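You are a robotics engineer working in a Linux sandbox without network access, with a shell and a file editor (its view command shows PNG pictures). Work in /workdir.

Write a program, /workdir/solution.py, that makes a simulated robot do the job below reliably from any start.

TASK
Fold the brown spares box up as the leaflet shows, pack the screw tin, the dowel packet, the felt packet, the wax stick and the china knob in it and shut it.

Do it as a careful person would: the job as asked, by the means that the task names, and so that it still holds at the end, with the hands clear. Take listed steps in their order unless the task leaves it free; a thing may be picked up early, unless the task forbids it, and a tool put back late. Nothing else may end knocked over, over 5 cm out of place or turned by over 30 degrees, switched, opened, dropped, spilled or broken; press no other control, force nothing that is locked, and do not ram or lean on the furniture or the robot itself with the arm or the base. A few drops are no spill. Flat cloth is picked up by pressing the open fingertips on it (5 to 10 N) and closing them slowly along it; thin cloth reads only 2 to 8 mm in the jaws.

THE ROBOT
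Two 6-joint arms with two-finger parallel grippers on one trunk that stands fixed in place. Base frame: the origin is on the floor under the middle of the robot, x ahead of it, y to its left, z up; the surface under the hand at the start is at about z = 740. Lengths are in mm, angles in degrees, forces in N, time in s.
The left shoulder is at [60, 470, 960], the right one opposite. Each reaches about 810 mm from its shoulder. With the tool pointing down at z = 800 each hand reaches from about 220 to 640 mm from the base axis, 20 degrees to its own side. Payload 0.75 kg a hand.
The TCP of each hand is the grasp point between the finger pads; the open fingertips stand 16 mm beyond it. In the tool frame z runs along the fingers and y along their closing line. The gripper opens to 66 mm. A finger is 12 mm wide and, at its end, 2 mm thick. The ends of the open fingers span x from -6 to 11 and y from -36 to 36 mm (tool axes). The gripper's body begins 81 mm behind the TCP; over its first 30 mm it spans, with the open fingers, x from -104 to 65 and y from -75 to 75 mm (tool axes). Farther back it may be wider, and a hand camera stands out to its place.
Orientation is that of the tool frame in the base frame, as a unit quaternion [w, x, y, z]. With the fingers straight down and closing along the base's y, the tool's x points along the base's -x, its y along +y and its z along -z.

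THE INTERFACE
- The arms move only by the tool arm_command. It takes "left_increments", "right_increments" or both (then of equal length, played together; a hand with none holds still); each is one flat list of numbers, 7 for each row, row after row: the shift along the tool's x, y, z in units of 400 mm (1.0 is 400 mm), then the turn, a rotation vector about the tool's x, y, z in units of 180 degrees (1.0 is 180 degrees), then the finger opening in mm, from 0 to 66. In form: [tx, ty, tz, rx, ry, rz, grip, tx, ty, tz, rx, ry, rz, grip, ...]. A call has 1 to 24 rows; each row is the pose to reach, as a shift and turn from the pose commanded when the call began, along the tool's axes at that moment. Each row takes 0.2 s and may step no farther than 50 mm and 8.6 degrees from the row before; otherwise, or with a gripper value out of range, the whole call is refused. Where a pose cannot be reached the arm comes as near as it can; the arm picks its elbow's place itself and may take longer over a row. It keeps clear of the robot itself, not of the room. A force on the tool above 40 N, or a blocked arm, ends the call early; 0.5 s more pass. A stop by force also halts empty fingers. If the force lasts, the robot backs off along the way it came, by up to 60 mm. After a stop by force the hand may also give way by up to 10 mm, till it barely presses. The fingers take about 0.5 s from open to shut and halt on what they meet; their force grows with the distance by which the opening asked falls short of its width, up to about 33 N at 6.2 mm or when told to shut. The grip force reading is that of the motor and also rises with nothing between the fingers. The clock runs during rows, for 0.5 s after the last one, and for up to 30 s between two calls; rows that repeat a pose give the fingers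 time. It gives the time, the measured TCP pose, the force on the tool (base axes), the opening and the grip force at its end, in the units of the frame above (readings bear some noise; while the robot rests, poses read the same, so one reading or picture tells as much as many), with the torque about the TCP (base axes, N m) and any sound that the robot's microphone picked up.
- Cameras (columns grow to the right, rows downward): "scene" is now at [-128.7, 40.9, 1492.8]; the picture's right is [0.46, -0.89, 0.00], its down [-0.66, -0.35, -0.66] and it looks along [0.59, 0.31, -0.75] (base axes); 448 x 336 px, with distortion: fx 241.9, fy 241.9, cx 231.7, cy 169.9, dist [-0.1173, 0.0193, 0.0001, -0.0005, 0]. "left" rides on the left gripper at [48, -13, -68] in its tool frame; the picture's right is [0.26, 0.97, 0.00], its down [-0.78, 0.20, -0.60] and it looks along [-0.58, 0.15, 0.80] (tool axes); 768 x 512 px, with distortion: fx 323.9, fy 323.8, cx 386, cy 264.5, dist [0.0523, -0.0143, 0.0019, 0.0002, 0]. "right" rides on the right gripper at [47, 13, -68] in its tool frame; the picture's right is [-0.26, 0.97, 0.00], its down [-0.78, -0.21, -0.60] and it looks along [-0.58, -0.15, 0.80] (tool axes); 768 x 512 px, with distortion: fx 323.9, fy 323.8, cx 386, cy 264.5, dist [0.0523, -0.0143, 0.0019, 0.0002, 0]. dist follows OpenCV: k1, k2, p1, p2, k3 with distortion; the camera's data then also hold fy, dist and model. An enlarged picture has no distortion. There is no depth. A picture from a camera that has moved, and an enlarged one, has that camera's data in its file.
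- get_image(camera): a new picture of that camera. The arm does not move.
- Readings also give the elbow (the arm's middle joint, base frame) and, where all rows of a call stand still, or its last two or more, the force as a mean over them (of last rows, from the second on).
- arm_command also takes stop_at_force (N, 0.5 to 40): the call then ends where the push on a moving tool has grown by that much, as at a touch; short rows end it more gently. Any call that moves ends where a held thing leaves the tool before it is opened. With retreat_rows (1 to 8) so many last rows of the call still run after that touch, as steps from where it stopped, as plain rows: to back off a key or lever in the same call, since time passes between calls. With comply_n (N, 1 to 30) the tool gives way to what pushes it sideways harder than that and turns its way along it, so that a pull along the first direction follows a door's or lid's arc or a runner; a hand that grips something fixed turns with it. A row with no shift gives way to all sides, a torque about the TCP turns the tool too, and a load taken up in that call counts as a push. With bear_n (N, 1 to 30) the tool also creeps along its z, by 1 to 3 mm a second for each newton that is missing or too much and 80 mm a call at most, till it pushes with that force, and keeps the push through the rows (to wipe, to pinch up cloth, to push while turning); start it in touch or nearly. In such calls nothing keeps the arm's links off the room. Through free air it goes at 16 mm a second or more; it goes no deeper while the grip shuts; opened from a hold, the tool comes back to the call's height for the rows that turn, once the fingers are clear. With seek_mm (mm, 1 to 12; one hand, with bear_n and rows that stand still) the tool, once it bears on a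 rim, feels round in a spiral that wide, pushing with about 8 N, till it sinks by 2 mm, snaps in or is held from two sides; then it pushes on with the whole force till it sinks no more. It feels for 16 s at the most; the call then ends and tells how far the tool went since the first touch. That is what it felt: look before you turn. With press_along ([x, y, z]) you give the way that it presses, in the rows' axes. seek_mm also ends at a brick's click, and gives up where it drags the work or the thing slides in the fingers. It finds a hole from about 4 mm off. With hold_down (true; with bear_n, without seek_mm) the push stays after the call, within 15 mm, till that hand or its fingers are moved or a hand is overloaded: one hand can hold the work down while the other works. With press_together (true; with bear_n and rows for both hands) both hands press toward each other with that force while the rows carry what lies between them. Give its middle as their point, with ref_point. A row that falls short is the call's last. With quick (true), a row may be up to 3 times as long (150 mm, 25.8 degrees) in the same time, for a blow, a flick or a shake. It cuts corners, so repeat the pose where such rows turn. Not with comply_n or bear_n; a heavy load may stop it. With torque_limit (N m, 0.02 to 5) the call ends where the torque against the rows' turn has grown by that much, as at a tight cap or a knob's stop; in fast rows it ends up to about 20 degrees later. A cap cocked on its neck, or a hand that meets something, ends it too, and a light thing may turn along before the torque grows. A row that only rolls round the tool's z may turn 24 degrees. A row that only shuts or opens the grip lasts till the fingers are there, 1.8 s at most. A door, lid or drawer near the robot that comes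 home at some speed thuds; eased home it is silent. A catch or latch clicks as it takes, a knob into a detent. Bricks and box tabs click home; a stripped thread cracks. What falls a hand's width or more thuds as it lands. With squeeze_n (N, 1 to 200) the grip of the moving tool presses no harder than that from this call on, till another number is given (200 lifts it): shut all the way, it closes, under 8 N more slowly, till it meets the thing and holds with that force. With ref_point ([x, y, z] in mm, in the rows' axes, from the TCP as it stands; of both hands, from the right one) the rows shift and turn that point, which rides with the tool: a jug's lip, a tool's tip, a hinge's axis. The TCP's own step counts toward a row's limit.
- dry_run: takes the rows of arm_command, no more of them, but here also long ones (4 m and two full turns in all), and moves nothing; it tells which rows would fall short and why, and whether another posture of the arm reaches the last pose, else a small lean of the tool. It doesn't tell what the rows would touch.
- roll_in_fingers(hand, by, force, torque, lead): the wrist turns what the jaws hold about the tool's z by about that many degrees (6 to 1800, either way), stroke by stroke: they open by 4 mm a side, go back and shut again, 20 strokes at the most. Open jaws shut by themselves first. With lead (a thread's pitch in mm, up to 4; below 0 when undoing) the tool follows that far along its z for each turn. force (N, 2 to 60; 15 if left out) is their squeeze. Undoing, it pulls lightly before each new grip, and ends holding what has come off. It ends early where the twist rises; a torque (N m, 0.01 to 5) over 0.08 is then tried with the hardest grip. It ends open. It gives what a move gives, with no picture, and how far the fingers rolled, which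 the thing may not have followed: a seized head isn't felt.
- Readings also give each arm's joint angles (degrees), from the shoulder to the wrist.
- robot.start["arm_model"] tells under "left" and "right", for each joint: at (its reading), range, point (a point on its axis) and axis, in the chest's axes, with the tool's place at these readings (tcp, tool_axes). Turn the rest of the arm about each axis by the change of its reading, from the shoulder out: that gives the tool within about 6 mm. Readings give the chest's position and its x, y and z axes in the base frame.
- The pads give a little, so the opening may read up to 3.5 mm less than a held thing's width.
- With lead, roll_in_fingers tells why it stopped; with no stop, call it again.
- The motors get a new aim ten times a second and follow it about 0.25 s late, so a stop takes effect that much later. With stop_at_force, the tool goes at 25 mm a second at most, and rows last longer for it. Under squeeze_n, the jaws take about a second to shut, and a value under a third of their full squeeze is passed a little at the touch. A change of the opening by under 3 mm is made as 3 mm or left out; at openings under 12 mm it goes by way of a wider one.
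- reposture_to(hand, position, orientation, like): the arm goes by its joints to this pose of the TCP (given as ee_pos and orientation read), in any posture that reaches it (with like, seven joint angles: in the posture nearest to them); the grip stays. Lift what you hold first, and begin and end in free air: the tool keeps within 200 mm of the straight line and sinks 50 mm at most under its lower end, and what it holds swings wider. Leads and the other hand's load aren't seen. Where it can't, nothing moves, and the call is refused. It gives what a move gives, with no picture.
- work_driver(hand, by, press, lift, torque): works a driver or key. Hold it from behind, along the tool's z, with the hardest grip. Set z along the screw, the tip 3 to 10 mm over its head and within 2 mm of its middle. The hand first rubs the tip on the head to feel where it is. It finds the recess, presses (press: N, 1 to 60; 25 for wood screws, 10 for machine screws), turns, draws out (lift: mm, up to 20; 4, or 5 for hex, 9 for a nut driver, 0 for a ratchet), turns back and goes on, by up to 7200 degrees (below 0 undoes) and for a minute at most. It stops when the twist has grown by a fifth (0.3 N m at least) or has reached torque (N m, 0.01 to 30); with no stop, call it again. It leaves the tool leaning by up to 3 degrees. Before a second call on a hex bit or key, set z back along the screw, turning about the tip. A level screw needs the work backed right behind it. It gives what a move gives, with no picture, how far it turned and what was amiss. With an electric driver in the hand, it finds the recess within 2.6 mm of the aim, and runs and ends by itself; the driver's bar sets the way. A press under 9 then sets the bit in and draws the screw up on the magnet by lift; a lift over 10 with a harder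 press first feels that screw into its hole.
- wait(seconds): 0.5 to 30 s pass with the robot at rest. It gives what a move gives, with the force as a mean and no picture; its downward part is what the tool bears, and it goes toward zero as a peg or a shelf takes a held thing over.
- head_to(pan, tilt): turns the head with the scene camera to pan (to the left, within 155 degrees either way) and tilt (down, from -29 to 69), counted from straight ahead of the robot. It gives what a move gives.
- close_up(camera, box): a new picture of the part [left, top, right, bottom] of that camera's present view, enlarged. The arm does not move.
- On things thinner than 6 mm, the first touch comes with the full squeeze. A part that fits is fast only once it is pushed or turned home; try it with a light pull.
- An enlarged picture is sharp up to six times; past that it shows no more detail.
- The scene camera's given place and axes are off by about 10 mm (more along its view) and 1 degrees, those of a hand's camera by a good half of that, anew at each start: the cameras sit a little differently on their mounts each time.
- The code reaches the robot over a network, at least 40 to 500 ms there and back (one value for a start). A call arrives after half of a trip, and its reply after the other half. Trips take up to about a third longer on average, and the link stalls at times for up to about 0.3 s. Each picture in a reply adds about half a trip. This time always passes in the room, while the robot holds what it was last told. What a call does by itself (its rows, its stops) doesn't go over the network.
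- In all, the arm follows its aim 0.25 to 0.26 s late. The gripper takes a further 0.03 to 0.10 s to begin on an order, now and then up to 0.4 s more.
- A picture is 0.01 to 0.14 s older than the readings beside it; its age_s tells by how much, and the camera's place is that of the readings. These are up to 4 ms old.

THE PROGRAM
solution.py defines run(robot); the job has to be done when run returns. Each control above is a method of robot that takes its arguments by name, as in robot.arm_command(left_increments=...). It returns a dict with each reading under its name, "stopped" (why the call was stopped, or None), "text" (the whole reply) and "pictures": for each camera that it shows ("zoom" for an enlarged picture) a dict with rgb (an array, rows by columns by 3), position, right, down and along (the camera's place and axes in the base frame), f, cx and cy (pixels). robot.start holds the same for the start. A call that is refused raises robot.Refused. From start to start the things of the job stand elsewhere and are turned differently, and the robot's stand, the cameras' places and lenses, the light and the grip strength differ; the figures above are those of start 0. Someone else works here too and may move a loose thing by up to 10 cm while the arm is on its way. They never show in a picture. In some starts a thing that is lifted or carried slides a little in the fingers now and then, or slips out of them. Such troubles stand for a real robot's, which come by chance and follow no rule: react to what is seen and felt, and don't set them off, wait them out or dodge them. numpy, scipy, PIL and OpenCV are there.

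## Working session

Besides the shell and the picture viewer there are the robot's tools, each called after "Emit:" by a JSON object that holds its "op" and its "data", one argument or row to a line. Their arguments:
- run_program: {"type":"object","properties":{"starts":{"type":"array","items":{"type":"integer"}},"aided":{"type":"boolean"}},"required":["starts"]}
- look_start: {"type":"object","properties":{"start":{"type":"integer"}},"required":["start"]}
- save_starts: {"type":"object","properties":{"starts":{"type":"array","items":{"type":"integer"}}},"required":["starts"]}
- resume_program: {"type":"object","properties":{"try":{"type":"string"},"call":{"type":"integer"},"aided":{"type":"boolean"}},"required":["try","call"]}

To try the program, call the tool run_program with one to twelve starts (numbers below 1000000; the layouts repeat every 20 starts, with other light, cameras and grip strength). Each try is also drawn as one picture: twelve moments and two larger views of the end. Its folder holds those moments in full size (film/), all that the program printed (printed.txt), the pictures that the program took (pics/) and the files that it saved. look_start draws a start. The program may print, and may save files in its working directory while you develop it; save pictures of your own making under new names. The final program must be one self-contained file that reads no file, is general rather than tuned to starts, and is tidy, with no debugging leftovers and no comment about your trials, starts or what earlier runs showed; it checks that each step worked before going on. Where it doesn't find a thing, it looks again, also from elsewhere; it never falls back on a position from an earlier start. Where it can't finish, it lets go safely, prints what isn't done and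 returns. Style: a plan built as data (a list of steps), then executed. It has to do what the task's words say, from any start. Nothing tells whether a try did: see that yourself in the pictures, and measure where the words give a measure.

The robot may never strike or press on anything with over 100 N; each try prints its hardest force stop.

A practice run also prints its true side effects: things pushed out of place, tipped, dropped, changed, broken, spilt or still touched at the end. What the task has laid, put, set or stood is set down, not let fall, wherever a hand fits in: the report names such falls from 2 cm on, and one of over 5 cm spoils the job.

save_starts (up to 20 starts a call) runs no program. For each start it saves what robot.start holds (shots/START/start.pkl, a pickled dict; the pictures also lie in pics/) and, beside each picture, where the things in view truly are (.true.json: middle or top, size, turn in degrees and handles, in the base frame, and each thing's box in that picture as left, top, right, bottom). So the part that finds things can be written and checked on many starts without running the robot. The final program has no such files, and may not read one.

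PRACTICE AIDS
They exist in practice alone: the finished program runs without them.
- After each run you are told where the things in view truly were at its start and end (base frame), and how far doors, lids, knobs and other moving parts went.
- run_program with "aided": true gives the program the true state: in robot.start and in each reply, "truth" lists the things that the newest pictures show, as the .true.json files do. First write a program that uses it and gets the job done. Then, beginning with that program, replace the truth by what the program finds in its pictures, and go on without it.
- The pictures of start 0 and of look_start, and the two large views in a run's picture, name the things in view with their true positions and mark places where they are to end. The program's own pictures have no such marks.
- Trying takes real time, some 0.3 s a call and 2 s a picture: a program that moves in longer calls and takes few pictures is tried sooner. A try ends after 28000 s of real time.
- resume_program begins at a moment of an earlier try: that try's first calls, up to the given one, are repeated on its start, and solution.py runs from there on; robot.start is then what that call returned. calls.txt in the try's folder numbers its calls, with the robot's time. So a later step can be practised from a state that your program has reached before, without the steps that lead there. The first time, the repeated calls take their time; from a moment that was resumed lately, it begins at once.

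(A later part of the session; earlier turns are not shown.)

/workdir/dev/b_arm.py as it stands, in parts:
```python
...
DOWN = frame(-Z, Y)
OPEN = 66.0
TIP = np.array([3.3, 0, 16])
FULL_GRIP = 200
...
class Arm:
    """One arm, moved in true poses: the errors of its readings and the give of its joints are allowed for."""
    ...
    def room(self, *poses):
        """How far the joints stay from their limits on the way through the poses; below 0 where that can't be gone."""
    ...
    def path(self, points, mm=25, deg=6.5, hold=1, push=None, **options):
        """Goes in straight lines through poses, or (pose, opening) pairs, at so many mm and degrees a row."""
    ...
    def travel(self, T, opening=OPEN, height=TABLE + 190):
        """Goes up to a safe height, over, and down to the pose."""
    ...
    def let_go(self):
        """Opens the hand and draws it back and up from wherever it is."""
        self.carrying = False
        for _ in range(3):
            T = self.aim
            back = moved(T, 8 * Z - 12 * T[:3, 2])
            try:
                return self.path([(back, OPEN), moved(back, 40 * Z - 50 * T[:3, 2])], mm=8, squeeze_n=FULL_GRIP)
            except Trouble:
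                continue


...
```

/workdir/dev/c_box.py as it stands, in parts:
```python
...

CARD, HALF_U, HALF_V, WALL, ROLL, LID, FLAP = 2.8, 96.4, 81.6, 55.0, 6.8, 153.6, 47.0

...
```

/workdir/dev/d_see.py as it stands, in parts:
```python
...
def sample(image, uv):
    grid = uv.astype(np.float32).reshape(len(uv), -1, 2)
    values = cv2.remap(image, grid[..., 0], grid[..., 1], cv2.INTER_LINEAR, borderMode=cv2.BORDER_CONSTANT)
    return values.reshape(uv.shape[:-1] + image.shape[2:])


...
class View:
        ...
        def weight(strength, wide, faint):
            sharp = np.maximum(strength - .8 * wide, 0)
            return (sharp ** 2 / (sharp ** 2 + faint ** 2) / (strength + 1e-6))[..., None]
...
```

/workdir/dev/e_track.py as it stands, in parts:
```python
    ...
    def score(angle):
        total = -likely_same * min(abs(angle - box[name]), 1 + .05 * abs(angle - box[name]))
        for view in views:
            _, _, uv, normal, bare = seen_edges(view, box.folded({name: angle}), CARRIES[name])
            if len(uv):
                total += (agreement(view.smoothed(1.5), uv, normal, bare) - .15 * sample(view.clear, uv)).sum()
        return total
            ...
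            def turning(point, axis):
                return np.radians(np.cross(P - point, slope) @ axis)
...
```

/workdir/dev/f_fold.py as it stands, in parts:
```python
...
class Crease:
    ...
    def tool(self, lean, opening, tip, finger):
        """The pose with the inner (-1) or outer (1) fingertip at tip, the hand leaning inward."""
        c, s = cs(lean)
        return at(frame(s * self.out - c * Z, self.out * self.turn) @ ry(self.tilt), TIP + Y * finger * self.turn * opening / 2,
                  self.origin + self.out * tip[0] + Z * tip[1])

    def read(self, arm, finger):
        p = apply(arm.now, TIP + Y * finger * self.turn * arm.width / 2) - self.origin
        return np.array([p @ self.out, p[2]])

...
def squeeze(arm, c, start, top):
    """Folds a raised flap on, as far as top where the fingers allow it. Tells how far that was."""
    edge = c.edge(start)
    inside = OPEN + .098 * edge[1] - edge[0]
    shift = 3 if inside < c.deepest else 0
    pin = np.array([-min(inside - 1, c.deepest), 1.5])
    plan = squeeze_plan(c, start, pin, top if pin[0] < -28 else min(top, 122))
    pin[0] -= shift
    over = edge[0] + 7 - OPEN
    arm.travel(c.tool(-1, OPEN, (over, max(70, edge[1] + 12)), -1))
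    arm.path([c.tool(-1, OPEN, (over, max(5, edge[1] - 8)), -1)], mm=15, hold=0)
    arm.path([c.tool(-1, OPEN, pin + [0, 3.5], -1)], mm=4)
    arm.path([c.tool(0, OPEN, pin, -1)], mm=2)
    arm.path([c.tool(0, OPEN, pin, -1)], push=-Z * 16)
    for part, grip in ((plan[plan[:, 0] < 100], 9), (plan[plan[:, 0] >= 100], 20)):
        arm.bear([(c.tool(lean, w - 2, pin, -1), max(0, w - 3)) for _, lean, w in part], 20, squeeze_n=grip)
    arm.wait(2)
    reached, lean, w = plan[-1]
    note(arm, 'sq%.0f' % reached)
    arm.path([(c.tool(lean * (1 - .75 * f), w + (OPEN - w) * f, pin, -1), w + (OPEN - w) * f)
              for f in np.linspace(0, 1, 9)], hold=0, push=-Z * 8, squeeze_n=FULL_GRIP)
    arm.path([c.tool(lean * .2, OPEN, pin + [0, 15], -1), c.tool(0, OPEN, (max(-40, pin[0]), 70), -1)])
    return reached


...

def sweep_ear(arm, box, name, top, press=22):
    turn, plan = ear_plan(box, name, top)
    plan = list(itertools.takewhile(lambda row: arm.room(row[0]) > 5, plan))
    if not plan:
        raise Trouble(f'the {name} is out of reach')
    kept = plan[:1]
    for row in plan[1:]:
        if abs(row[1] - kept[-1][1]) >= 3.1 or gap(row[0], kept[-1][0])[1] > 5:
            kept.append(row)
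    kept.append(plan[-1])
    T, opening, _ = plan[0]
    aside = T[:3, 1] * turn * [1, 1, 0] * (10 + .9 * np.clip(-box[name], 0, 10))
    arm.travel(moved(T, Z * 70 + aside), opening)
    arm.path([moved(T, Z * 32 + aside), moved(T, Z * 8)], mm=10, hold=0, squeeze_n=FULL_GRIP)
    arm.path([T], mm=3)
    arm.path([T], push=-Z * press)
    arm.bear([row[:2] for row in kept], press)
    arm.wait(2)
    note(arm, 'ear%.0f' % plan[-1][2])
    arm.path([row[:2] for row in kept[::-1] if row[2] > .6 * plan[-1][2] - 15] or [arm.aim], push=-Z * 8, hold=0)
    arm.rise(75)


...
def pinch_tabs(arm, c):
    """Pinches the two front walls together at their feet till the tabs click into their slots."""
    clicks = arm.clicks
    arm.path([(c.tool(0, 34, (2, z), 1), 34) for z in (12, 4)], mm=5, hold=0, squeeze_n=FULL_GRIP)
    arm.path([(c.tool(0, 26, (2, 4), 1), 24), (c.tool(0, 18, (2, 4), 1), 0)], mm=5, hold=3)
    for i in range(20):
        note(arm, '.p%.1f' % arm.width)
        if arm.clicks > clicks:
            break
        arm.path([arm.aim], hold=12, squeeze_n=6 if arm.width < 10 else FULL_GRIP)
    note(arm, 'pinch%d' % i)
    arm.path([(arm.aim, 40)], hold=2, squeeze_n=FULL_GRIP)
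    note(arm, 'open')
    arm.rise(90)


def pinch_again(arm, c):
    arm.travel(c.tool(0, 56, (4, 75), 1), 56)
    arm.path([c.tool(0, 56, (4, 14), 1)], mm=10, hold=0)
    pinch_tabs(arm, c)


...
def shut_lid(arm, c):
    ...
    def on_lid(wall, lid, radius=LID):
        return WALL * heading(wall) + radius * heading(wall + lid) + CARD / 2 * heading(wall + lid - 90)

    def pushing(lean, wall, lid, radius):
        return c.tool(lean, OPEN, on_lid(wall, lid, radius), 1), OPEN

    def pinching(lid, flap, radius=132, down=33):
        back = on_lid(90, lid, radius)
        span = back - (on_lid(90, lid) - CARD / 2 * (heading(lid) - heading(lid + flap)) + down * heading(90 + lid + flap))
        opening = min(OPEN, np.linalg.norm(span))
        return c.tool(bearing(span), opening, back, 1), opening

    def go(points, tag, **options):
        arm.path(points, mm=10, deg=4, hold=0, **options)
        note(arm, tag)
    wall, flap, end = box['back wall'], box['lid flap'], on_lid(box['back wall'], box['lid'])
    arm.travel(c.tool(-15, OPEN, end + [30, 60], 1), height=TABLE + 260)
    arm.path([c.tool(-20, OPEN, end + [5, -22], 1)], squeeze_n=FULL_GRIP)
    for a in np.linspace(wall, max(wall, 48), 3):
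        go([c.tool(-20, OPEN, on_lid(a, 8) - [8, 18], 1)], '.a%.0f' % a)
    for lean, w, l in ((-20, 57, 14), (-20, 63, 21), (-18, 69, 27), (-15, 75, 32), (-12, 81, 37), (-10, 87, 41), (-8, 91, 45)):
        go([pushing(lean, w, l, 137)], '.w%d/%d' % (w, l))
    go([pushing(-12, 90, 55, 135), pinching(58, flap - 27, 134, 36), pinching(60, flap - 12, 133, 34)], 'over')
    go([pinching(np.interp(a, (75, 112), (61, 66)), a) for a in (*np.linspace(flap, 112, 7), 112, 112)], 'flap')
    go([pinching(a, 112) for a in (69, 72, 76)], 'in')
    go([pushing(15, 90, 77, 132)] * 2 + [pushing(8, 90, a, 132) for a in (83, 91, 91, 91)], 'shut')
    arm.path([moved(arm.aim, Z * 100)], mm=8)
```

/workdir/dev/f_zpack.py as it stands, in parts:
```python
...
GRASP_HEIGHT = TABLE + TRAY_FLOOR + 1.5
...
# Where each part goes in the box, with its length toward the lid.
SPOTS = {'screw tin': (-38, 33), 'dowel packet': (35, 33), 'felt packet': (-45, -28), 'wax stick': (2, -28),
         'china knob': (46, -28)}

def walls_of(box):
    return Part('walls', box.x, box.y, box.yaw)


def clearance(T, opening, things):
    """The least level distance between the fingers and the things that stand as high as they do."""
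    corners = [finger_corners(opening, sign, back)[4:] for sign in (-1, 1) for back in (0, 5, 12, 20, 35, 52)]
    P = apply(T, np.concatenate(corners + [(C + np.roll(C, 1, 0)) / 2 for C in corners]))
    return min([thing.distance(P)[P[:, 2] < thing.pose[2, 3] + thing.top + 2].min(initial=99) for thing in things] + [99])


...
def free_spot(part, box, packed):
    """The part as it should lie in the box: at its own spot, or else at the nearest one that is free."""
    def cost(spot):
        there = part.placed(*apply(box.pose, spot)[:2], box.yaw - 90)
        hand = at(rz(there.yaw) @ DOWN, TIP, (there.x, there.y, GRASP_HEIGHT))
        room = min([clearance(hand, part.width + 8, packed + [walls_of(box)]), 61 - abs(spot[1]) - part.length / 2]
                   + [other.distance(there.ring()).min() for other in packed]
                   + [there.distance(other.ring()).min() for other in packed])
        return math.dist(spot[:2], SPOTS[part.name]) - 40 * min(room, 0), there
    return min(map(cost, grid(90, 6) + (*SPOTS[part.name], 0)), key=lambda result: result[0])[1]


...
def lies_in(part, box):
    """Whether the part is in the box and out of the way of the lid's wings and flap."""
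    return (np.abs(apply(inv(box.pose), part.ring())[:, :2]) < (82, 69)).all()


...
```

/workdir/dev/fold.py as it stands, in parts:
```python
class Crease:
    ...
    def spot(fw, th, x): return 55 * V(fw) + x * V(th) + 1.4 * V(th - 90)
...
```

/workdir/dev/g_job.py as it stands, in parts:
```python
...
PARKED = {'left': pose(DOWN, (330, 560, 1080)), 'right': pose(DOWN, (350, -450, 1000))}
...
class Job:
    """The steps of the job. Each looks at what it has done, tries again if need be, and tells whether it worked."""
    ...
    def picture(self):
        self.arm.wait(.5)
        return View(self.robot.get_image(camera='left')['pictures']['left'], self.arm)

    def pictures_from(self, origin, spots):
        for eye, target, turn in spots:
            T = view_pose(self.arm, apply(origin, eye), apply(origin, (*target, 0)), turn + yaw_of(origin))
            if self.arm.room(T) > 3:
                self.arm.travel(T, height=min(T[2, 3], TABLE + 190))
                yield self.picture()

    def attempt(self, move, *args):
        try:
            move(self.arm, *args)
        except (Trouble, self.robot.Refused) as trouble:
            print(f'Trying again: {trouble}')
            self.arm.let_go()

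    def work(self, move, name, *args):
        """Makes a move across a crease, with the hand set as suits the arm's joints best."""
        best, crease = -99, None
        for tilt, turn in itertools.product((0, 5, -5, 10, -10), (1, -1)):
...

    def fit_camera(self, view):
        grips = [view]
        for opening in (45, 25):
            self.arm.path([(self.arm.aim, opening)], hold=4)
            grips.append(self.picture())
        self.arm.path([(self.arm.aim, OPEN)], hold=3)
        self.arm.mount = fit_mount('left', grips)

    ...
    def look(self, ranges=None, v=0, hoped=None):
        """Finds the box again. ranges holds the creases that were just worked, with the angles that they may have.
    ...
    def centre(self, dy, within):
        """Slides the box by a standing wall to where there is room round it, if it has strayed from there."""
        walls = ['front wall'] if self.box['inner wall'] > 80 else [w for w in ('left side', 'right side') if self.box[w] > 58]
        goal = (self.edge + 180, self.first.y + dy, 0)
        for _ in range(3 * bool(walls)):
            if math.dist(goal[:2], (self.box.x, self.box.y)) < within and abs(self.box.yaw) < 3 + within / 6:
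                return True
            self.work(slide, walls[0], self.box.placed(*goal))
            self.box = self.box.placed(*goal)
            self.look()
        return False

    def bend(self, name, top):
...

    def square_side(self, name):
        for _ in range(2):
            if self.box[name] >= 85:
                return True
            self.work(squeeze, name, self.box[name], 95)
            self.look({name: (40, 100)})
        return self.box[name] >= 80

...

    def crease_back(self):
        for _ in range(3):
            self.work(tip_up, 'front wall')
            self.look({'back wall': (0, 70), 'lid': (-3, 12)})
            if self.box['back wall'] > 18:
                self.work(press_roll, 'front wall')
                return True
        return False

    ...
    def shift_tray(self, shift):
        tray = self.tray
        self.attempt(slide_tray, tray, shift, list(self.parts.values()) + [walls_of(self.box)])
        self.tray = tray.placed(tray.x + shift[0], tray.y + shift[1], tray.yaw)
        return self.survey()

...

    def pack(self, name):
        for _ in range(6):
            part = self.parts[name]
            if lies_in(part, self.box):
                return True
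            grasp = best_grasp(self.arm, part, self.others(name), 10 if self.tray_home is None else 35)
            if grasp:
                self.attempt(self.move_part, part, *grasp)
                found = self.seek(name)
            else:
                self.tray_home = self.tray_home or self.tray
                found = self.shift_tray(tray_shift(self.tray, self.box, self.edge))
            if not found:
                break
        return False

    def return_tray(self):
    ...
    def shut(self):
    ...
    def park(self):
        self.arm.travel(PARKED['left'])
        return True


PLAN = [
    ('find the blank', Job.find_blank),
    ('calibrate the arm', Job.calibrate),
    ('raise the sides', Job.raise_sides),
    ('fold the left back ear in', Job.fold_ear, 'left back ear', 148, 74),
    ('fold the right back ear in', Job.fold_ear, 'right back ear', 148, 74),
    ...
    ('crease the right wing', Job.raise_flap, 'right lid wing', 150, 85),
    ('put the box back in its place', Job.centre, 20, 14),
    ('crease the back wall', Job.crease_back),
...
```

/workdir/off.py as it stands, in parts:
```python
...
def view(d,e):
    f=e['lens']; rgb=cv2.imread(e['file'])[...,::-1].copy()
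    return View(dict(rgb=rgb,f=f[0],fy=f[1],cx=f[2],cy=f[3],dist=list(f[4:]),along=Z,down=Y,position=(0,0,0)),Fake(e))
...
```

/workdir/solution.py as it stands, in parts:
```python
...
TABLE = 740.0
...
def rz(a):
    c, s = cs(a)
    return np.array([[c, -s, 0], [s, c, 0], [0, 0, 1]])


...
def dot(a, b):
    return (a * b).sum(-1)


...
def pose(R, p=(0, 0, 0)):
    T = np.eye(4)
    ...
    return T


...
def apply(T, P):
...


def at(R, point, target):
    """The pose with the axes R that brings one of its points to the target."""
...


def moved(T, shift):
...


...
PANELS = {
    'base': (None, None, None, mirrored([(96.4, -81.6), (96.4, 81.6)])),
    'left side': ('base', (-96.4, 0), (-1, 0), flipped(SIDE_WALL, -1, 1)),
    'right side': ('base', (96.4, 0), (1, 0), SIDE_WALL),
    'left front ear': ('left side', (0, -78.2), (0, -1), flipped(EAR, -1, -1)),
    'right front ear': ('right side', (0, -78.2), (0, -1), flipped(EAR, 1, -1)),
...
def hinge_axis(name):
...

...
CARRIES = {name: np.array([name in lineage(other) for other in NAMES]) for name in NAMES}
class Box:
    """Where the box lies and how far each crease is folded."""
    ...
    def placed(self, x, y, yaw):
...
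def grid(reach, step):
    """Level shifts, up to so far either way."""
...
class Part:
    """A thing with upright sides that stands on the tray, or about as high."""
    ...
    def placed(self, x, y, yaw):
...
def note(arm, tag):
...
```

```bash
cd /workdir; python3 - <<'E'
def sub(p,pairs):
    s=open(p).read()
    for a,b in pairs:
        assert s.count(a)==1,(p,a,s.count(a)); s=s.replace(a,b)
    open(p,'w').write(s)
sub('dev/f_zpack.py',[("""SPOTS = {'screw tin': (-38, 33), 'dowel packet': (35, 33), 'felt packet': (-45, -28), 'wax stick': (2, -28),
         'china knob': (46, -28)}""","""SPOTS = {'screw tin': (-40, 36), 'dowel packet': (46, 30), 'felt packet': (-44, -39), 'wax stick': (1, 3),
         'china knob': (44, -42)}"""),("grid(90, 6) + (*SPOTS","grid(88, 4) + (*SPOTS")])
s=open('dev/f_fold.py').read()
old=s[s.index("    def go(points, tag, **options):"):]
new='''    wall, flap, end = box['back wall'], box['lid flap'], on_lid(box['back wall'], box['lid'])
    arm.travel(c.tool(-15, OPEN, end + [30, 60], 1), height=TABLE + 260)
    arm.path([c.tool(-20, OPEN, end + [5, -22], 1)], squeeze_n=FULL_GRIP)
    stages = [
        [c.tool(-20, OPEN, on_lid(a, 8) - [8, 18], 1) for a in np.linspace(wall, max(wall, 48), 3)],
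        # The lid bends along with the back wall: the push then bears down on the box, which would slide otherwise.
        [pushing(*row, 137) for row in ((-20, 57, 14), (-20, 63, 21), (-18, 69, 27), (-15, 75, 32), (-12, 81, 37))],
        [pushing(-10, 87, 41, 137), pushing(-8, 91, 45, 137)],
        [pushing(-12, 90, 55, 135), pinching(58, flap - 27, 134, 36), pinching(60, flap - 12, 133, 34)],
        [pinching(np.interp(a, (75, 112), (61, 66)), a) for a in (*np.linspace(flap, 112, 7), 112, 112)],
        [pinching(a, 112) for a in (69, 72, 76)],
        [pushing(15, 90, 77, 132)] * 2 + [pushing(8, 90, a, 132) for a in (83, 91, 91, 91)],
    ]
    for points in stages:
        arm.path(points, mm=10, deg=4, hold=0)
        note(arm, '.stage')
    arm.path([moved(arm.aim, Z * 100)], mm=8)

'''
sub('dev/f_fold.py',[(old,new),
 ('"""Folds a raised flap on, as far as top where the fingers allow it. Tells how far that was."""','"""Folds a raised flap on, as far as top where the fingers allow it."""'),
 ("    reached, lean, w = plan[-1]\n    note(arm, 'sq%.0f' % reached)","    _, lean, w = plan[-1]\n    note(arm, 'sq%.0f' % plan[-1][0])"),
 ("    return reached\n",""),("    for i in range(20):\n        note(arm, '.p%.1f' % arm.width)\n","    for _ in range(20):\n"),("'pinch%d' % i","'pinch%d' % _"),
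 ("def sweep_ear(arm, box, name, top, press=22):\n",'def sweep_ear(arm, box, name, top, press=22):\n    """Folds an ear of a standing side inward, as far as top where the arm allows it."""\n'),
 ("def pinch_again(arm, c):\n",'def pinch_again(arm, c):\n    """Comes down over a double wall that stands already, and pinches it."""\n'),
])
s=open('dev/g_job.py').read()
sub('dev/g_job.py',[
("""            if self.arm.room(T) > 3:
                self.arm.travel(T, height=min(T[2, 3], TABLE + 190))
                yield self.picture()
""","""            if self.arm.room(T) > 3 and self.attempt(Arm.travel, T, OPEN, min(T[2, 3], TABLE + 190)):
                yield self.picture()
"""),
("""    def attempt(self, move, *args):
        try:
            move(self.arm, *args)
        except (Trouble, self.robot.Refused) as trouble:
            print(f'Trying again: {trouble}')
            self.arm.let_go()
""","""    def attempt(self, move, *args):
        \"\"\"Makes a move, or backs out of it where it is stopped. Tells whether it ran to its end.\"\"\"
        try:
            move(self.arm, *args)
            return True
        except (Trouble, self.robot.Refused) as trouble:
            print(f'Backing off: {trouble}')
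            self.arm.let_go()
            return False
"""),
("""        for _ in range(3 * bool(walls)):
            if math.dist(goal[:2], (self.box.x, self.box.y)) < within and abs(self.box.yaw) < 3 + within / 6:
                return True
            self.work(slide, walls[0], self.box.placed(*goal))
            self.box = self.box.placed(*goal)
            self.look()
        return False
""","""
        def near(limit):
            return math.dist(goal[:2], (self.box.x, self.box.y)) < limit and abs(self.box.yaw) < 3 + limit / 6
        for _ in range(3):
            if near(within) or not walls:
                break
            self.work(slide, walls[0], self.box.placed(*goal))
            self.box = self.box.placed(*goal)
            self.look()
        return near(within + 20)
"""),
("""            if not found:
                break
        return False
""","""            if not found:
                return False
        return lies_in(self.parts[name], self.box)
"""),
("""        for _ in range(3):
            shift = (self.tray_home or self.tray).pose[:3, 3] - self.tray.pose[:3, 3]
            if np.linalg.norm(shift) < 15:
                return True
            self.shift_tray(shift)
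        return False
""","""        home = (self.tray_home or self.tray).pose[:3, 3]
        for _ in range(3):
            if math.dist(home, self.tray.pose[:3, 3]) < 15:
                break
            self.shift_tray(home - self.tray.pose[:3, 3])
        return math.dist(home, self.tray.pose[:3, 3]) < 45
"""),
("""        self.arm.travel(PARKED['left'])
        return True
""","""        return any(self.attempt(Arm.travel, PARKED['left']) for _ in range(2))
"""),
("('put the box back in its place', Job.centre, 20, 14)","('set the box straight', Job.centre, 20, 14)"),
("""    def crease_back(self):
""","""    def crease_back(self):
        \"\"\"Creases the back wall till the lid stands off the table, and seats the front wall again after the strain.\"\"\"
"""),
("""    def pack(self, name):
""","""    def pack(self, name):
        \"\"\"Puts a part into the box. Where it lies too far off, the tray is drawn nearer first.\"\"\"
"""),
("""    def fit_camera(self, view):
""","""    def fit_camera(self, view):
        \"\"\"Finds how the camera sits on the hand.\"\"\"
"""),
("""    def square_side(self, name):
""","""    def square_side(self, name):
        \"\"\"Sets a side upright again that its ear has pushed outward.\"\"\"
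"""),
])
E
cat > dev/z_run.py <<'E'
def run(robot):
    job, todo = Job(robot), list(PLAN)
    try:
        while todo:
            _, step, *args = todo[0]
            if not step(job, *args):
                break
            del todo[0]
    except (Trouble, robot.Refused) as trouble:
        print(f'Stopped: {trouble}')
    if todo:
        job.attempt(Arm.let_go)
        job.park()
        print('Not done: ' + ', '.join(what for what, *_ in todo))
    else:
        print('The box is folded, packed and shut.')
E
cat > bf.py <<'E'
import glob,re
s=''.join(open(p).read().rstrip('\n')+'\n\n\n' for p in sorted(glob.glob('/workdir/dev/[a-g]_*.py'))+['/workdir/dev/z_run.py'])
s=re.sub(r'^ *(note|seen|seen_part|stance)\(.*\n','',s,flags=re.M)
s=re.sub(r'\n{4,}','\n\n\n',s).rstrip('\n')+'\n'
open('/workdir/solution.py','w').write(s); compile(s,'s','exec')
print(len(s.splitlines()),'lines; longest',max(map(len,s.splitlines())))
E
python3 - <<'E'
p='/workdir/dev/b_arm.py'; s=open(p).read()
a="""            except Trouble:
                continue
"""
assert a in s
s=s.replace(a,"""            except (Trouble, self.robot.Refused):
                continue
"""); open(p,'w').write(s)
E
python3 bf.py; python3 -m pyflakes solution.py 2>&1 | head; awk 'length>130{print NR": "$0}' solution.py
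python3 - <<'E'
import sys,time; sys.path.insert(0,'/workdir')
from solution import *
b=Box(0,0,0); packed=[]
for n in SPOTS:
    t=time.time(); p=free_spot(Part(n,0,0),b,packed); hand=at(rz(p.yaw)@DOWN,TIP,(p.x,p.y,GRASP_HEIGHT))
    print(n,p.x,p.y,'fingers-parts %.1f'%clearance(hand,p.width+8,packed),'walls %.1f'%clearance(hand,p.width+8,[walls_of(b)]),lies_in(p,b),'%.1fs'%(time.time()-t)); packed.append(p)
E
```

```text
1738 lines; longest 133
python3.13: No module named pyflakes
594:         lines = np.dstack([dot(gx, gx) - dot(gy, gy), 2 * dot(gx, gy)]) * weight(strength, wide, .016) / (strength[..., None] + 1e-6)
761:                 J[:, 3 + j] = CARRIES[name][k] * turning(apply(T[name], (*PANELS[name][1], 0)), T[name][:3, :3] @ hinge_axis(name))
942:             score[i] += (np.clip(sample(yellow, uv + aside) - sample(yellow, uv - aside), -.2, .2) * sample(view.clear, uv)).sum(0)
1384: ROLLED = dict.fromkeys(('front wall', 'wall top', 'inner wall', 'left side', 'right side', 'left front ear', 'right front ear'), 90)
screw tin -44.0 36.0 fingers-parts 99.0 walls 0.5 True 0.4s
dowel packet 46.0 30.0 fingers-parts 37.6 walls 1.0 True 0.7s
felt packet -44.0 -39.0 fingers-parts 47.6 walls -0.0 True 0.9s
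wax stick 1.0 3.0 fingers-parts 6.1 walls 52.0 True 1.1s
china knob 44.0 -42.0 fingers-parts 7.9 walls 3.5 True 1.9s
```

```bash
cd /workdir; python3 - <<'E'
def sub(p,pairs):
    s=open(p).read()
    for a,b in pairs:
        assert s.count(a)==1,(p,a,s.count(a)); s=s.replace(a,b)
    open(p,'w').write(s)
sub('dev/f_zpack.py',[("""SPOTS = {'screw tin': (-40, 36), 'dowel packet': (46, 30), 'felt packet': (-44, -39), 'wax stick': (1, 3),
         'china knob': (44, -42)}""","""SPOTS = {'screw tin': (-38, 36), 'dowel packet': (46, 31), 'felt packet': (-43, -40), 'wax stick': (2, 0),
         'china knob': (45, -44)}"""),
("""        room = min([clearance(hand, part.width + 8, packed + [walls_of(box)]), 61 - abs(spot[1]) - part.length / 2]
""","""        room = min([clearance(hand, part.width + 8, packed)]
                   + [64 - abs(spot[0]) - part.width / 2, 61 - abs(spot[1]) - part.length / 2]
""")])
sub('dev/d_see.py',[("""        lines = np.dstack([dot(gx, gx) - dot(gy, gy), 2 * dot(gx, gy)]) * weight(strength, wide, .016) / (strength[..., None] + 1e-6)
""","""        doubled = np.dstack([dot(gx, gx) - dot(gy, gy), 2 * dot(gx, gy)]) / (strength[..., None] + 1e-6)
        lines = doubled * weight(strength, wide, .016)
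""")])
sub('dev/e_track.py',[("""                J[:, 3 + j] = CARRIES[name][k] * turning(apply(T[name], (*PANELS[name][1], 0)), T[name][:3, :3] @ hinge_axis(name))
""","""                crease = apply(T[name], (*PANELS[name][1], 0))
                J[:, 3 + j] = CARRIES[name][k] * turning(crease, T[name][:3, :3] @ hinge_axis(name))
""")])
sub('dev/e_zparts.py',[("""            score[i] += (np.clip(sample(yellow, uv + aside) - sample(yellow, uv - aside), -.2, .2) * sample(view.clear, uv)).sum(0)
""","""            contrast = np.clip(sample(yellow, uv + aside) - sample(yellow, uv - aside), -.2, .2)
            score[i] += (contrast * sample(view.clear, uv)).sum(0)
""")])
sub('dev/g_job.py',[("""ROLLED = dict.fromkeys(('front wall', 'wall top', 'inner wall', 'left side', 'right side', 'left front ear', 'right front ear'), 90)
""","""ROLLED = dict.fromkeys(('front wall', 'wall top', 'inner wall', 'left side', 'right side',
                        'left front ear', 'right front ear'), 90)
""")])
E
python3 bf.py; python3 - <<'E'
import sys,time,ast,builtins; sys.path.insert(0,'/workdir')
from solution import *
b=Box(0,0,0); packed=[]
for n in SPOTS:
    p=free_spot(Part(n,0,0),b,packed); hand=at(rz(p.yaw)@DOWN,TIP,(p.x,p.y,GRASP_HEIGHT))
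    print(n,p.x,p.y,'fingers-parts %.1f'%clearance(hand,p.width+8,packed),lies_in(p,b)); packed.append(p)
src=open('/workdir/solution.py').read(); t=ast.parse(src)
loads={n.id for n in ast.walk(t) if isinstance(n,ast.Name) and isinstance(n.ctx,ast.Load)}|{n.attr for n in ast.walk(t) if isinstance(n,ast.Attribute)}
defs={n.id for n in ast.walk(t) if isinstance(n,ast.Name) and isinstance(n.ctx,ast.Store)}|{n.name for n in ast.walk(t) if isinstance(n,(ast.FunctionDef,ast.ClassDef))}|{a.arg for n in ast.walk(t) if isinstance(n,ast.arguments) for a in n.args+n.kwonlyargs+[x for x in (n.vararg,n.kwarg) if x]}|{(a.asname or a.name) for n in ast.walk(t) if isinstance(n,(ast.Import,ast.ImportFrom)) for a in n.names}|{n.name for n in ast.walk(t) if isinstance(n,ast.ExceptHandler) and n.name}
print('unused',sorted(defs-loads)); print('undefined',sorted({n.id for n in ast.walk(t) if isinstance(n,ast.Name) and isinstance(n.ctx,ast.Load)}-defs-set(dir(builtins))))
E
grep -n "print(\|open(\|pickle\|truth" solution.py; cp solution.py old/final_a.py
```

```text
1743 lines; longest 130
screw tin -38.0 36.0 fingers-parts 99.0 True
dowel packet 46.0 31.0 fingers-parts 31.6 True
felt packet -43.0 -40.0 fingers-parts 46.9 True
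wax stick 2.0 0.0 fingers-parts 5.1 True
china knob 45.0 -44.0 fingers-parts 7.1 True
unused ['FLAP', '_', '__getitem__', '__init__', 'run']
undefined []
1435:            print(f'Backing off: {trouble}')
1451:            print(f'The {name} is out of reach')
1737:        print(f'Stopped: {trouble}')
1741:        print('Not done: ' + ', '.join(what for what, *_ in todo))
1743:        print('The box is folded, packed and shut.')
```

```bash
cd /workdir; sed -i 's/^CARD, HALF_U, HALF_V, WALL, ROLL, LID, FLAP = 2.8, 96.4, 81.6, 55.0, 6.8, 153.6, 47.0/CARD, HALF_U, HALF_V, WALL, ROLL, LID = 2.8, 96.4, 81.6, 55.0, 6.8, 153.6/' dev/c_box.py; python3 bf.py; python3 -c "import solution; print(len(solution.PLAN))"; cp solution.py old/final_a.py; ls runs | sed 's/.*start//' | sort -nu | tr '\n' ' '
```

```text
1743 lines; longest 130
26
0 1 2 3 5 6 7 8 12 13 16 17 18 22 24 25 29 30 31 32 33 
```

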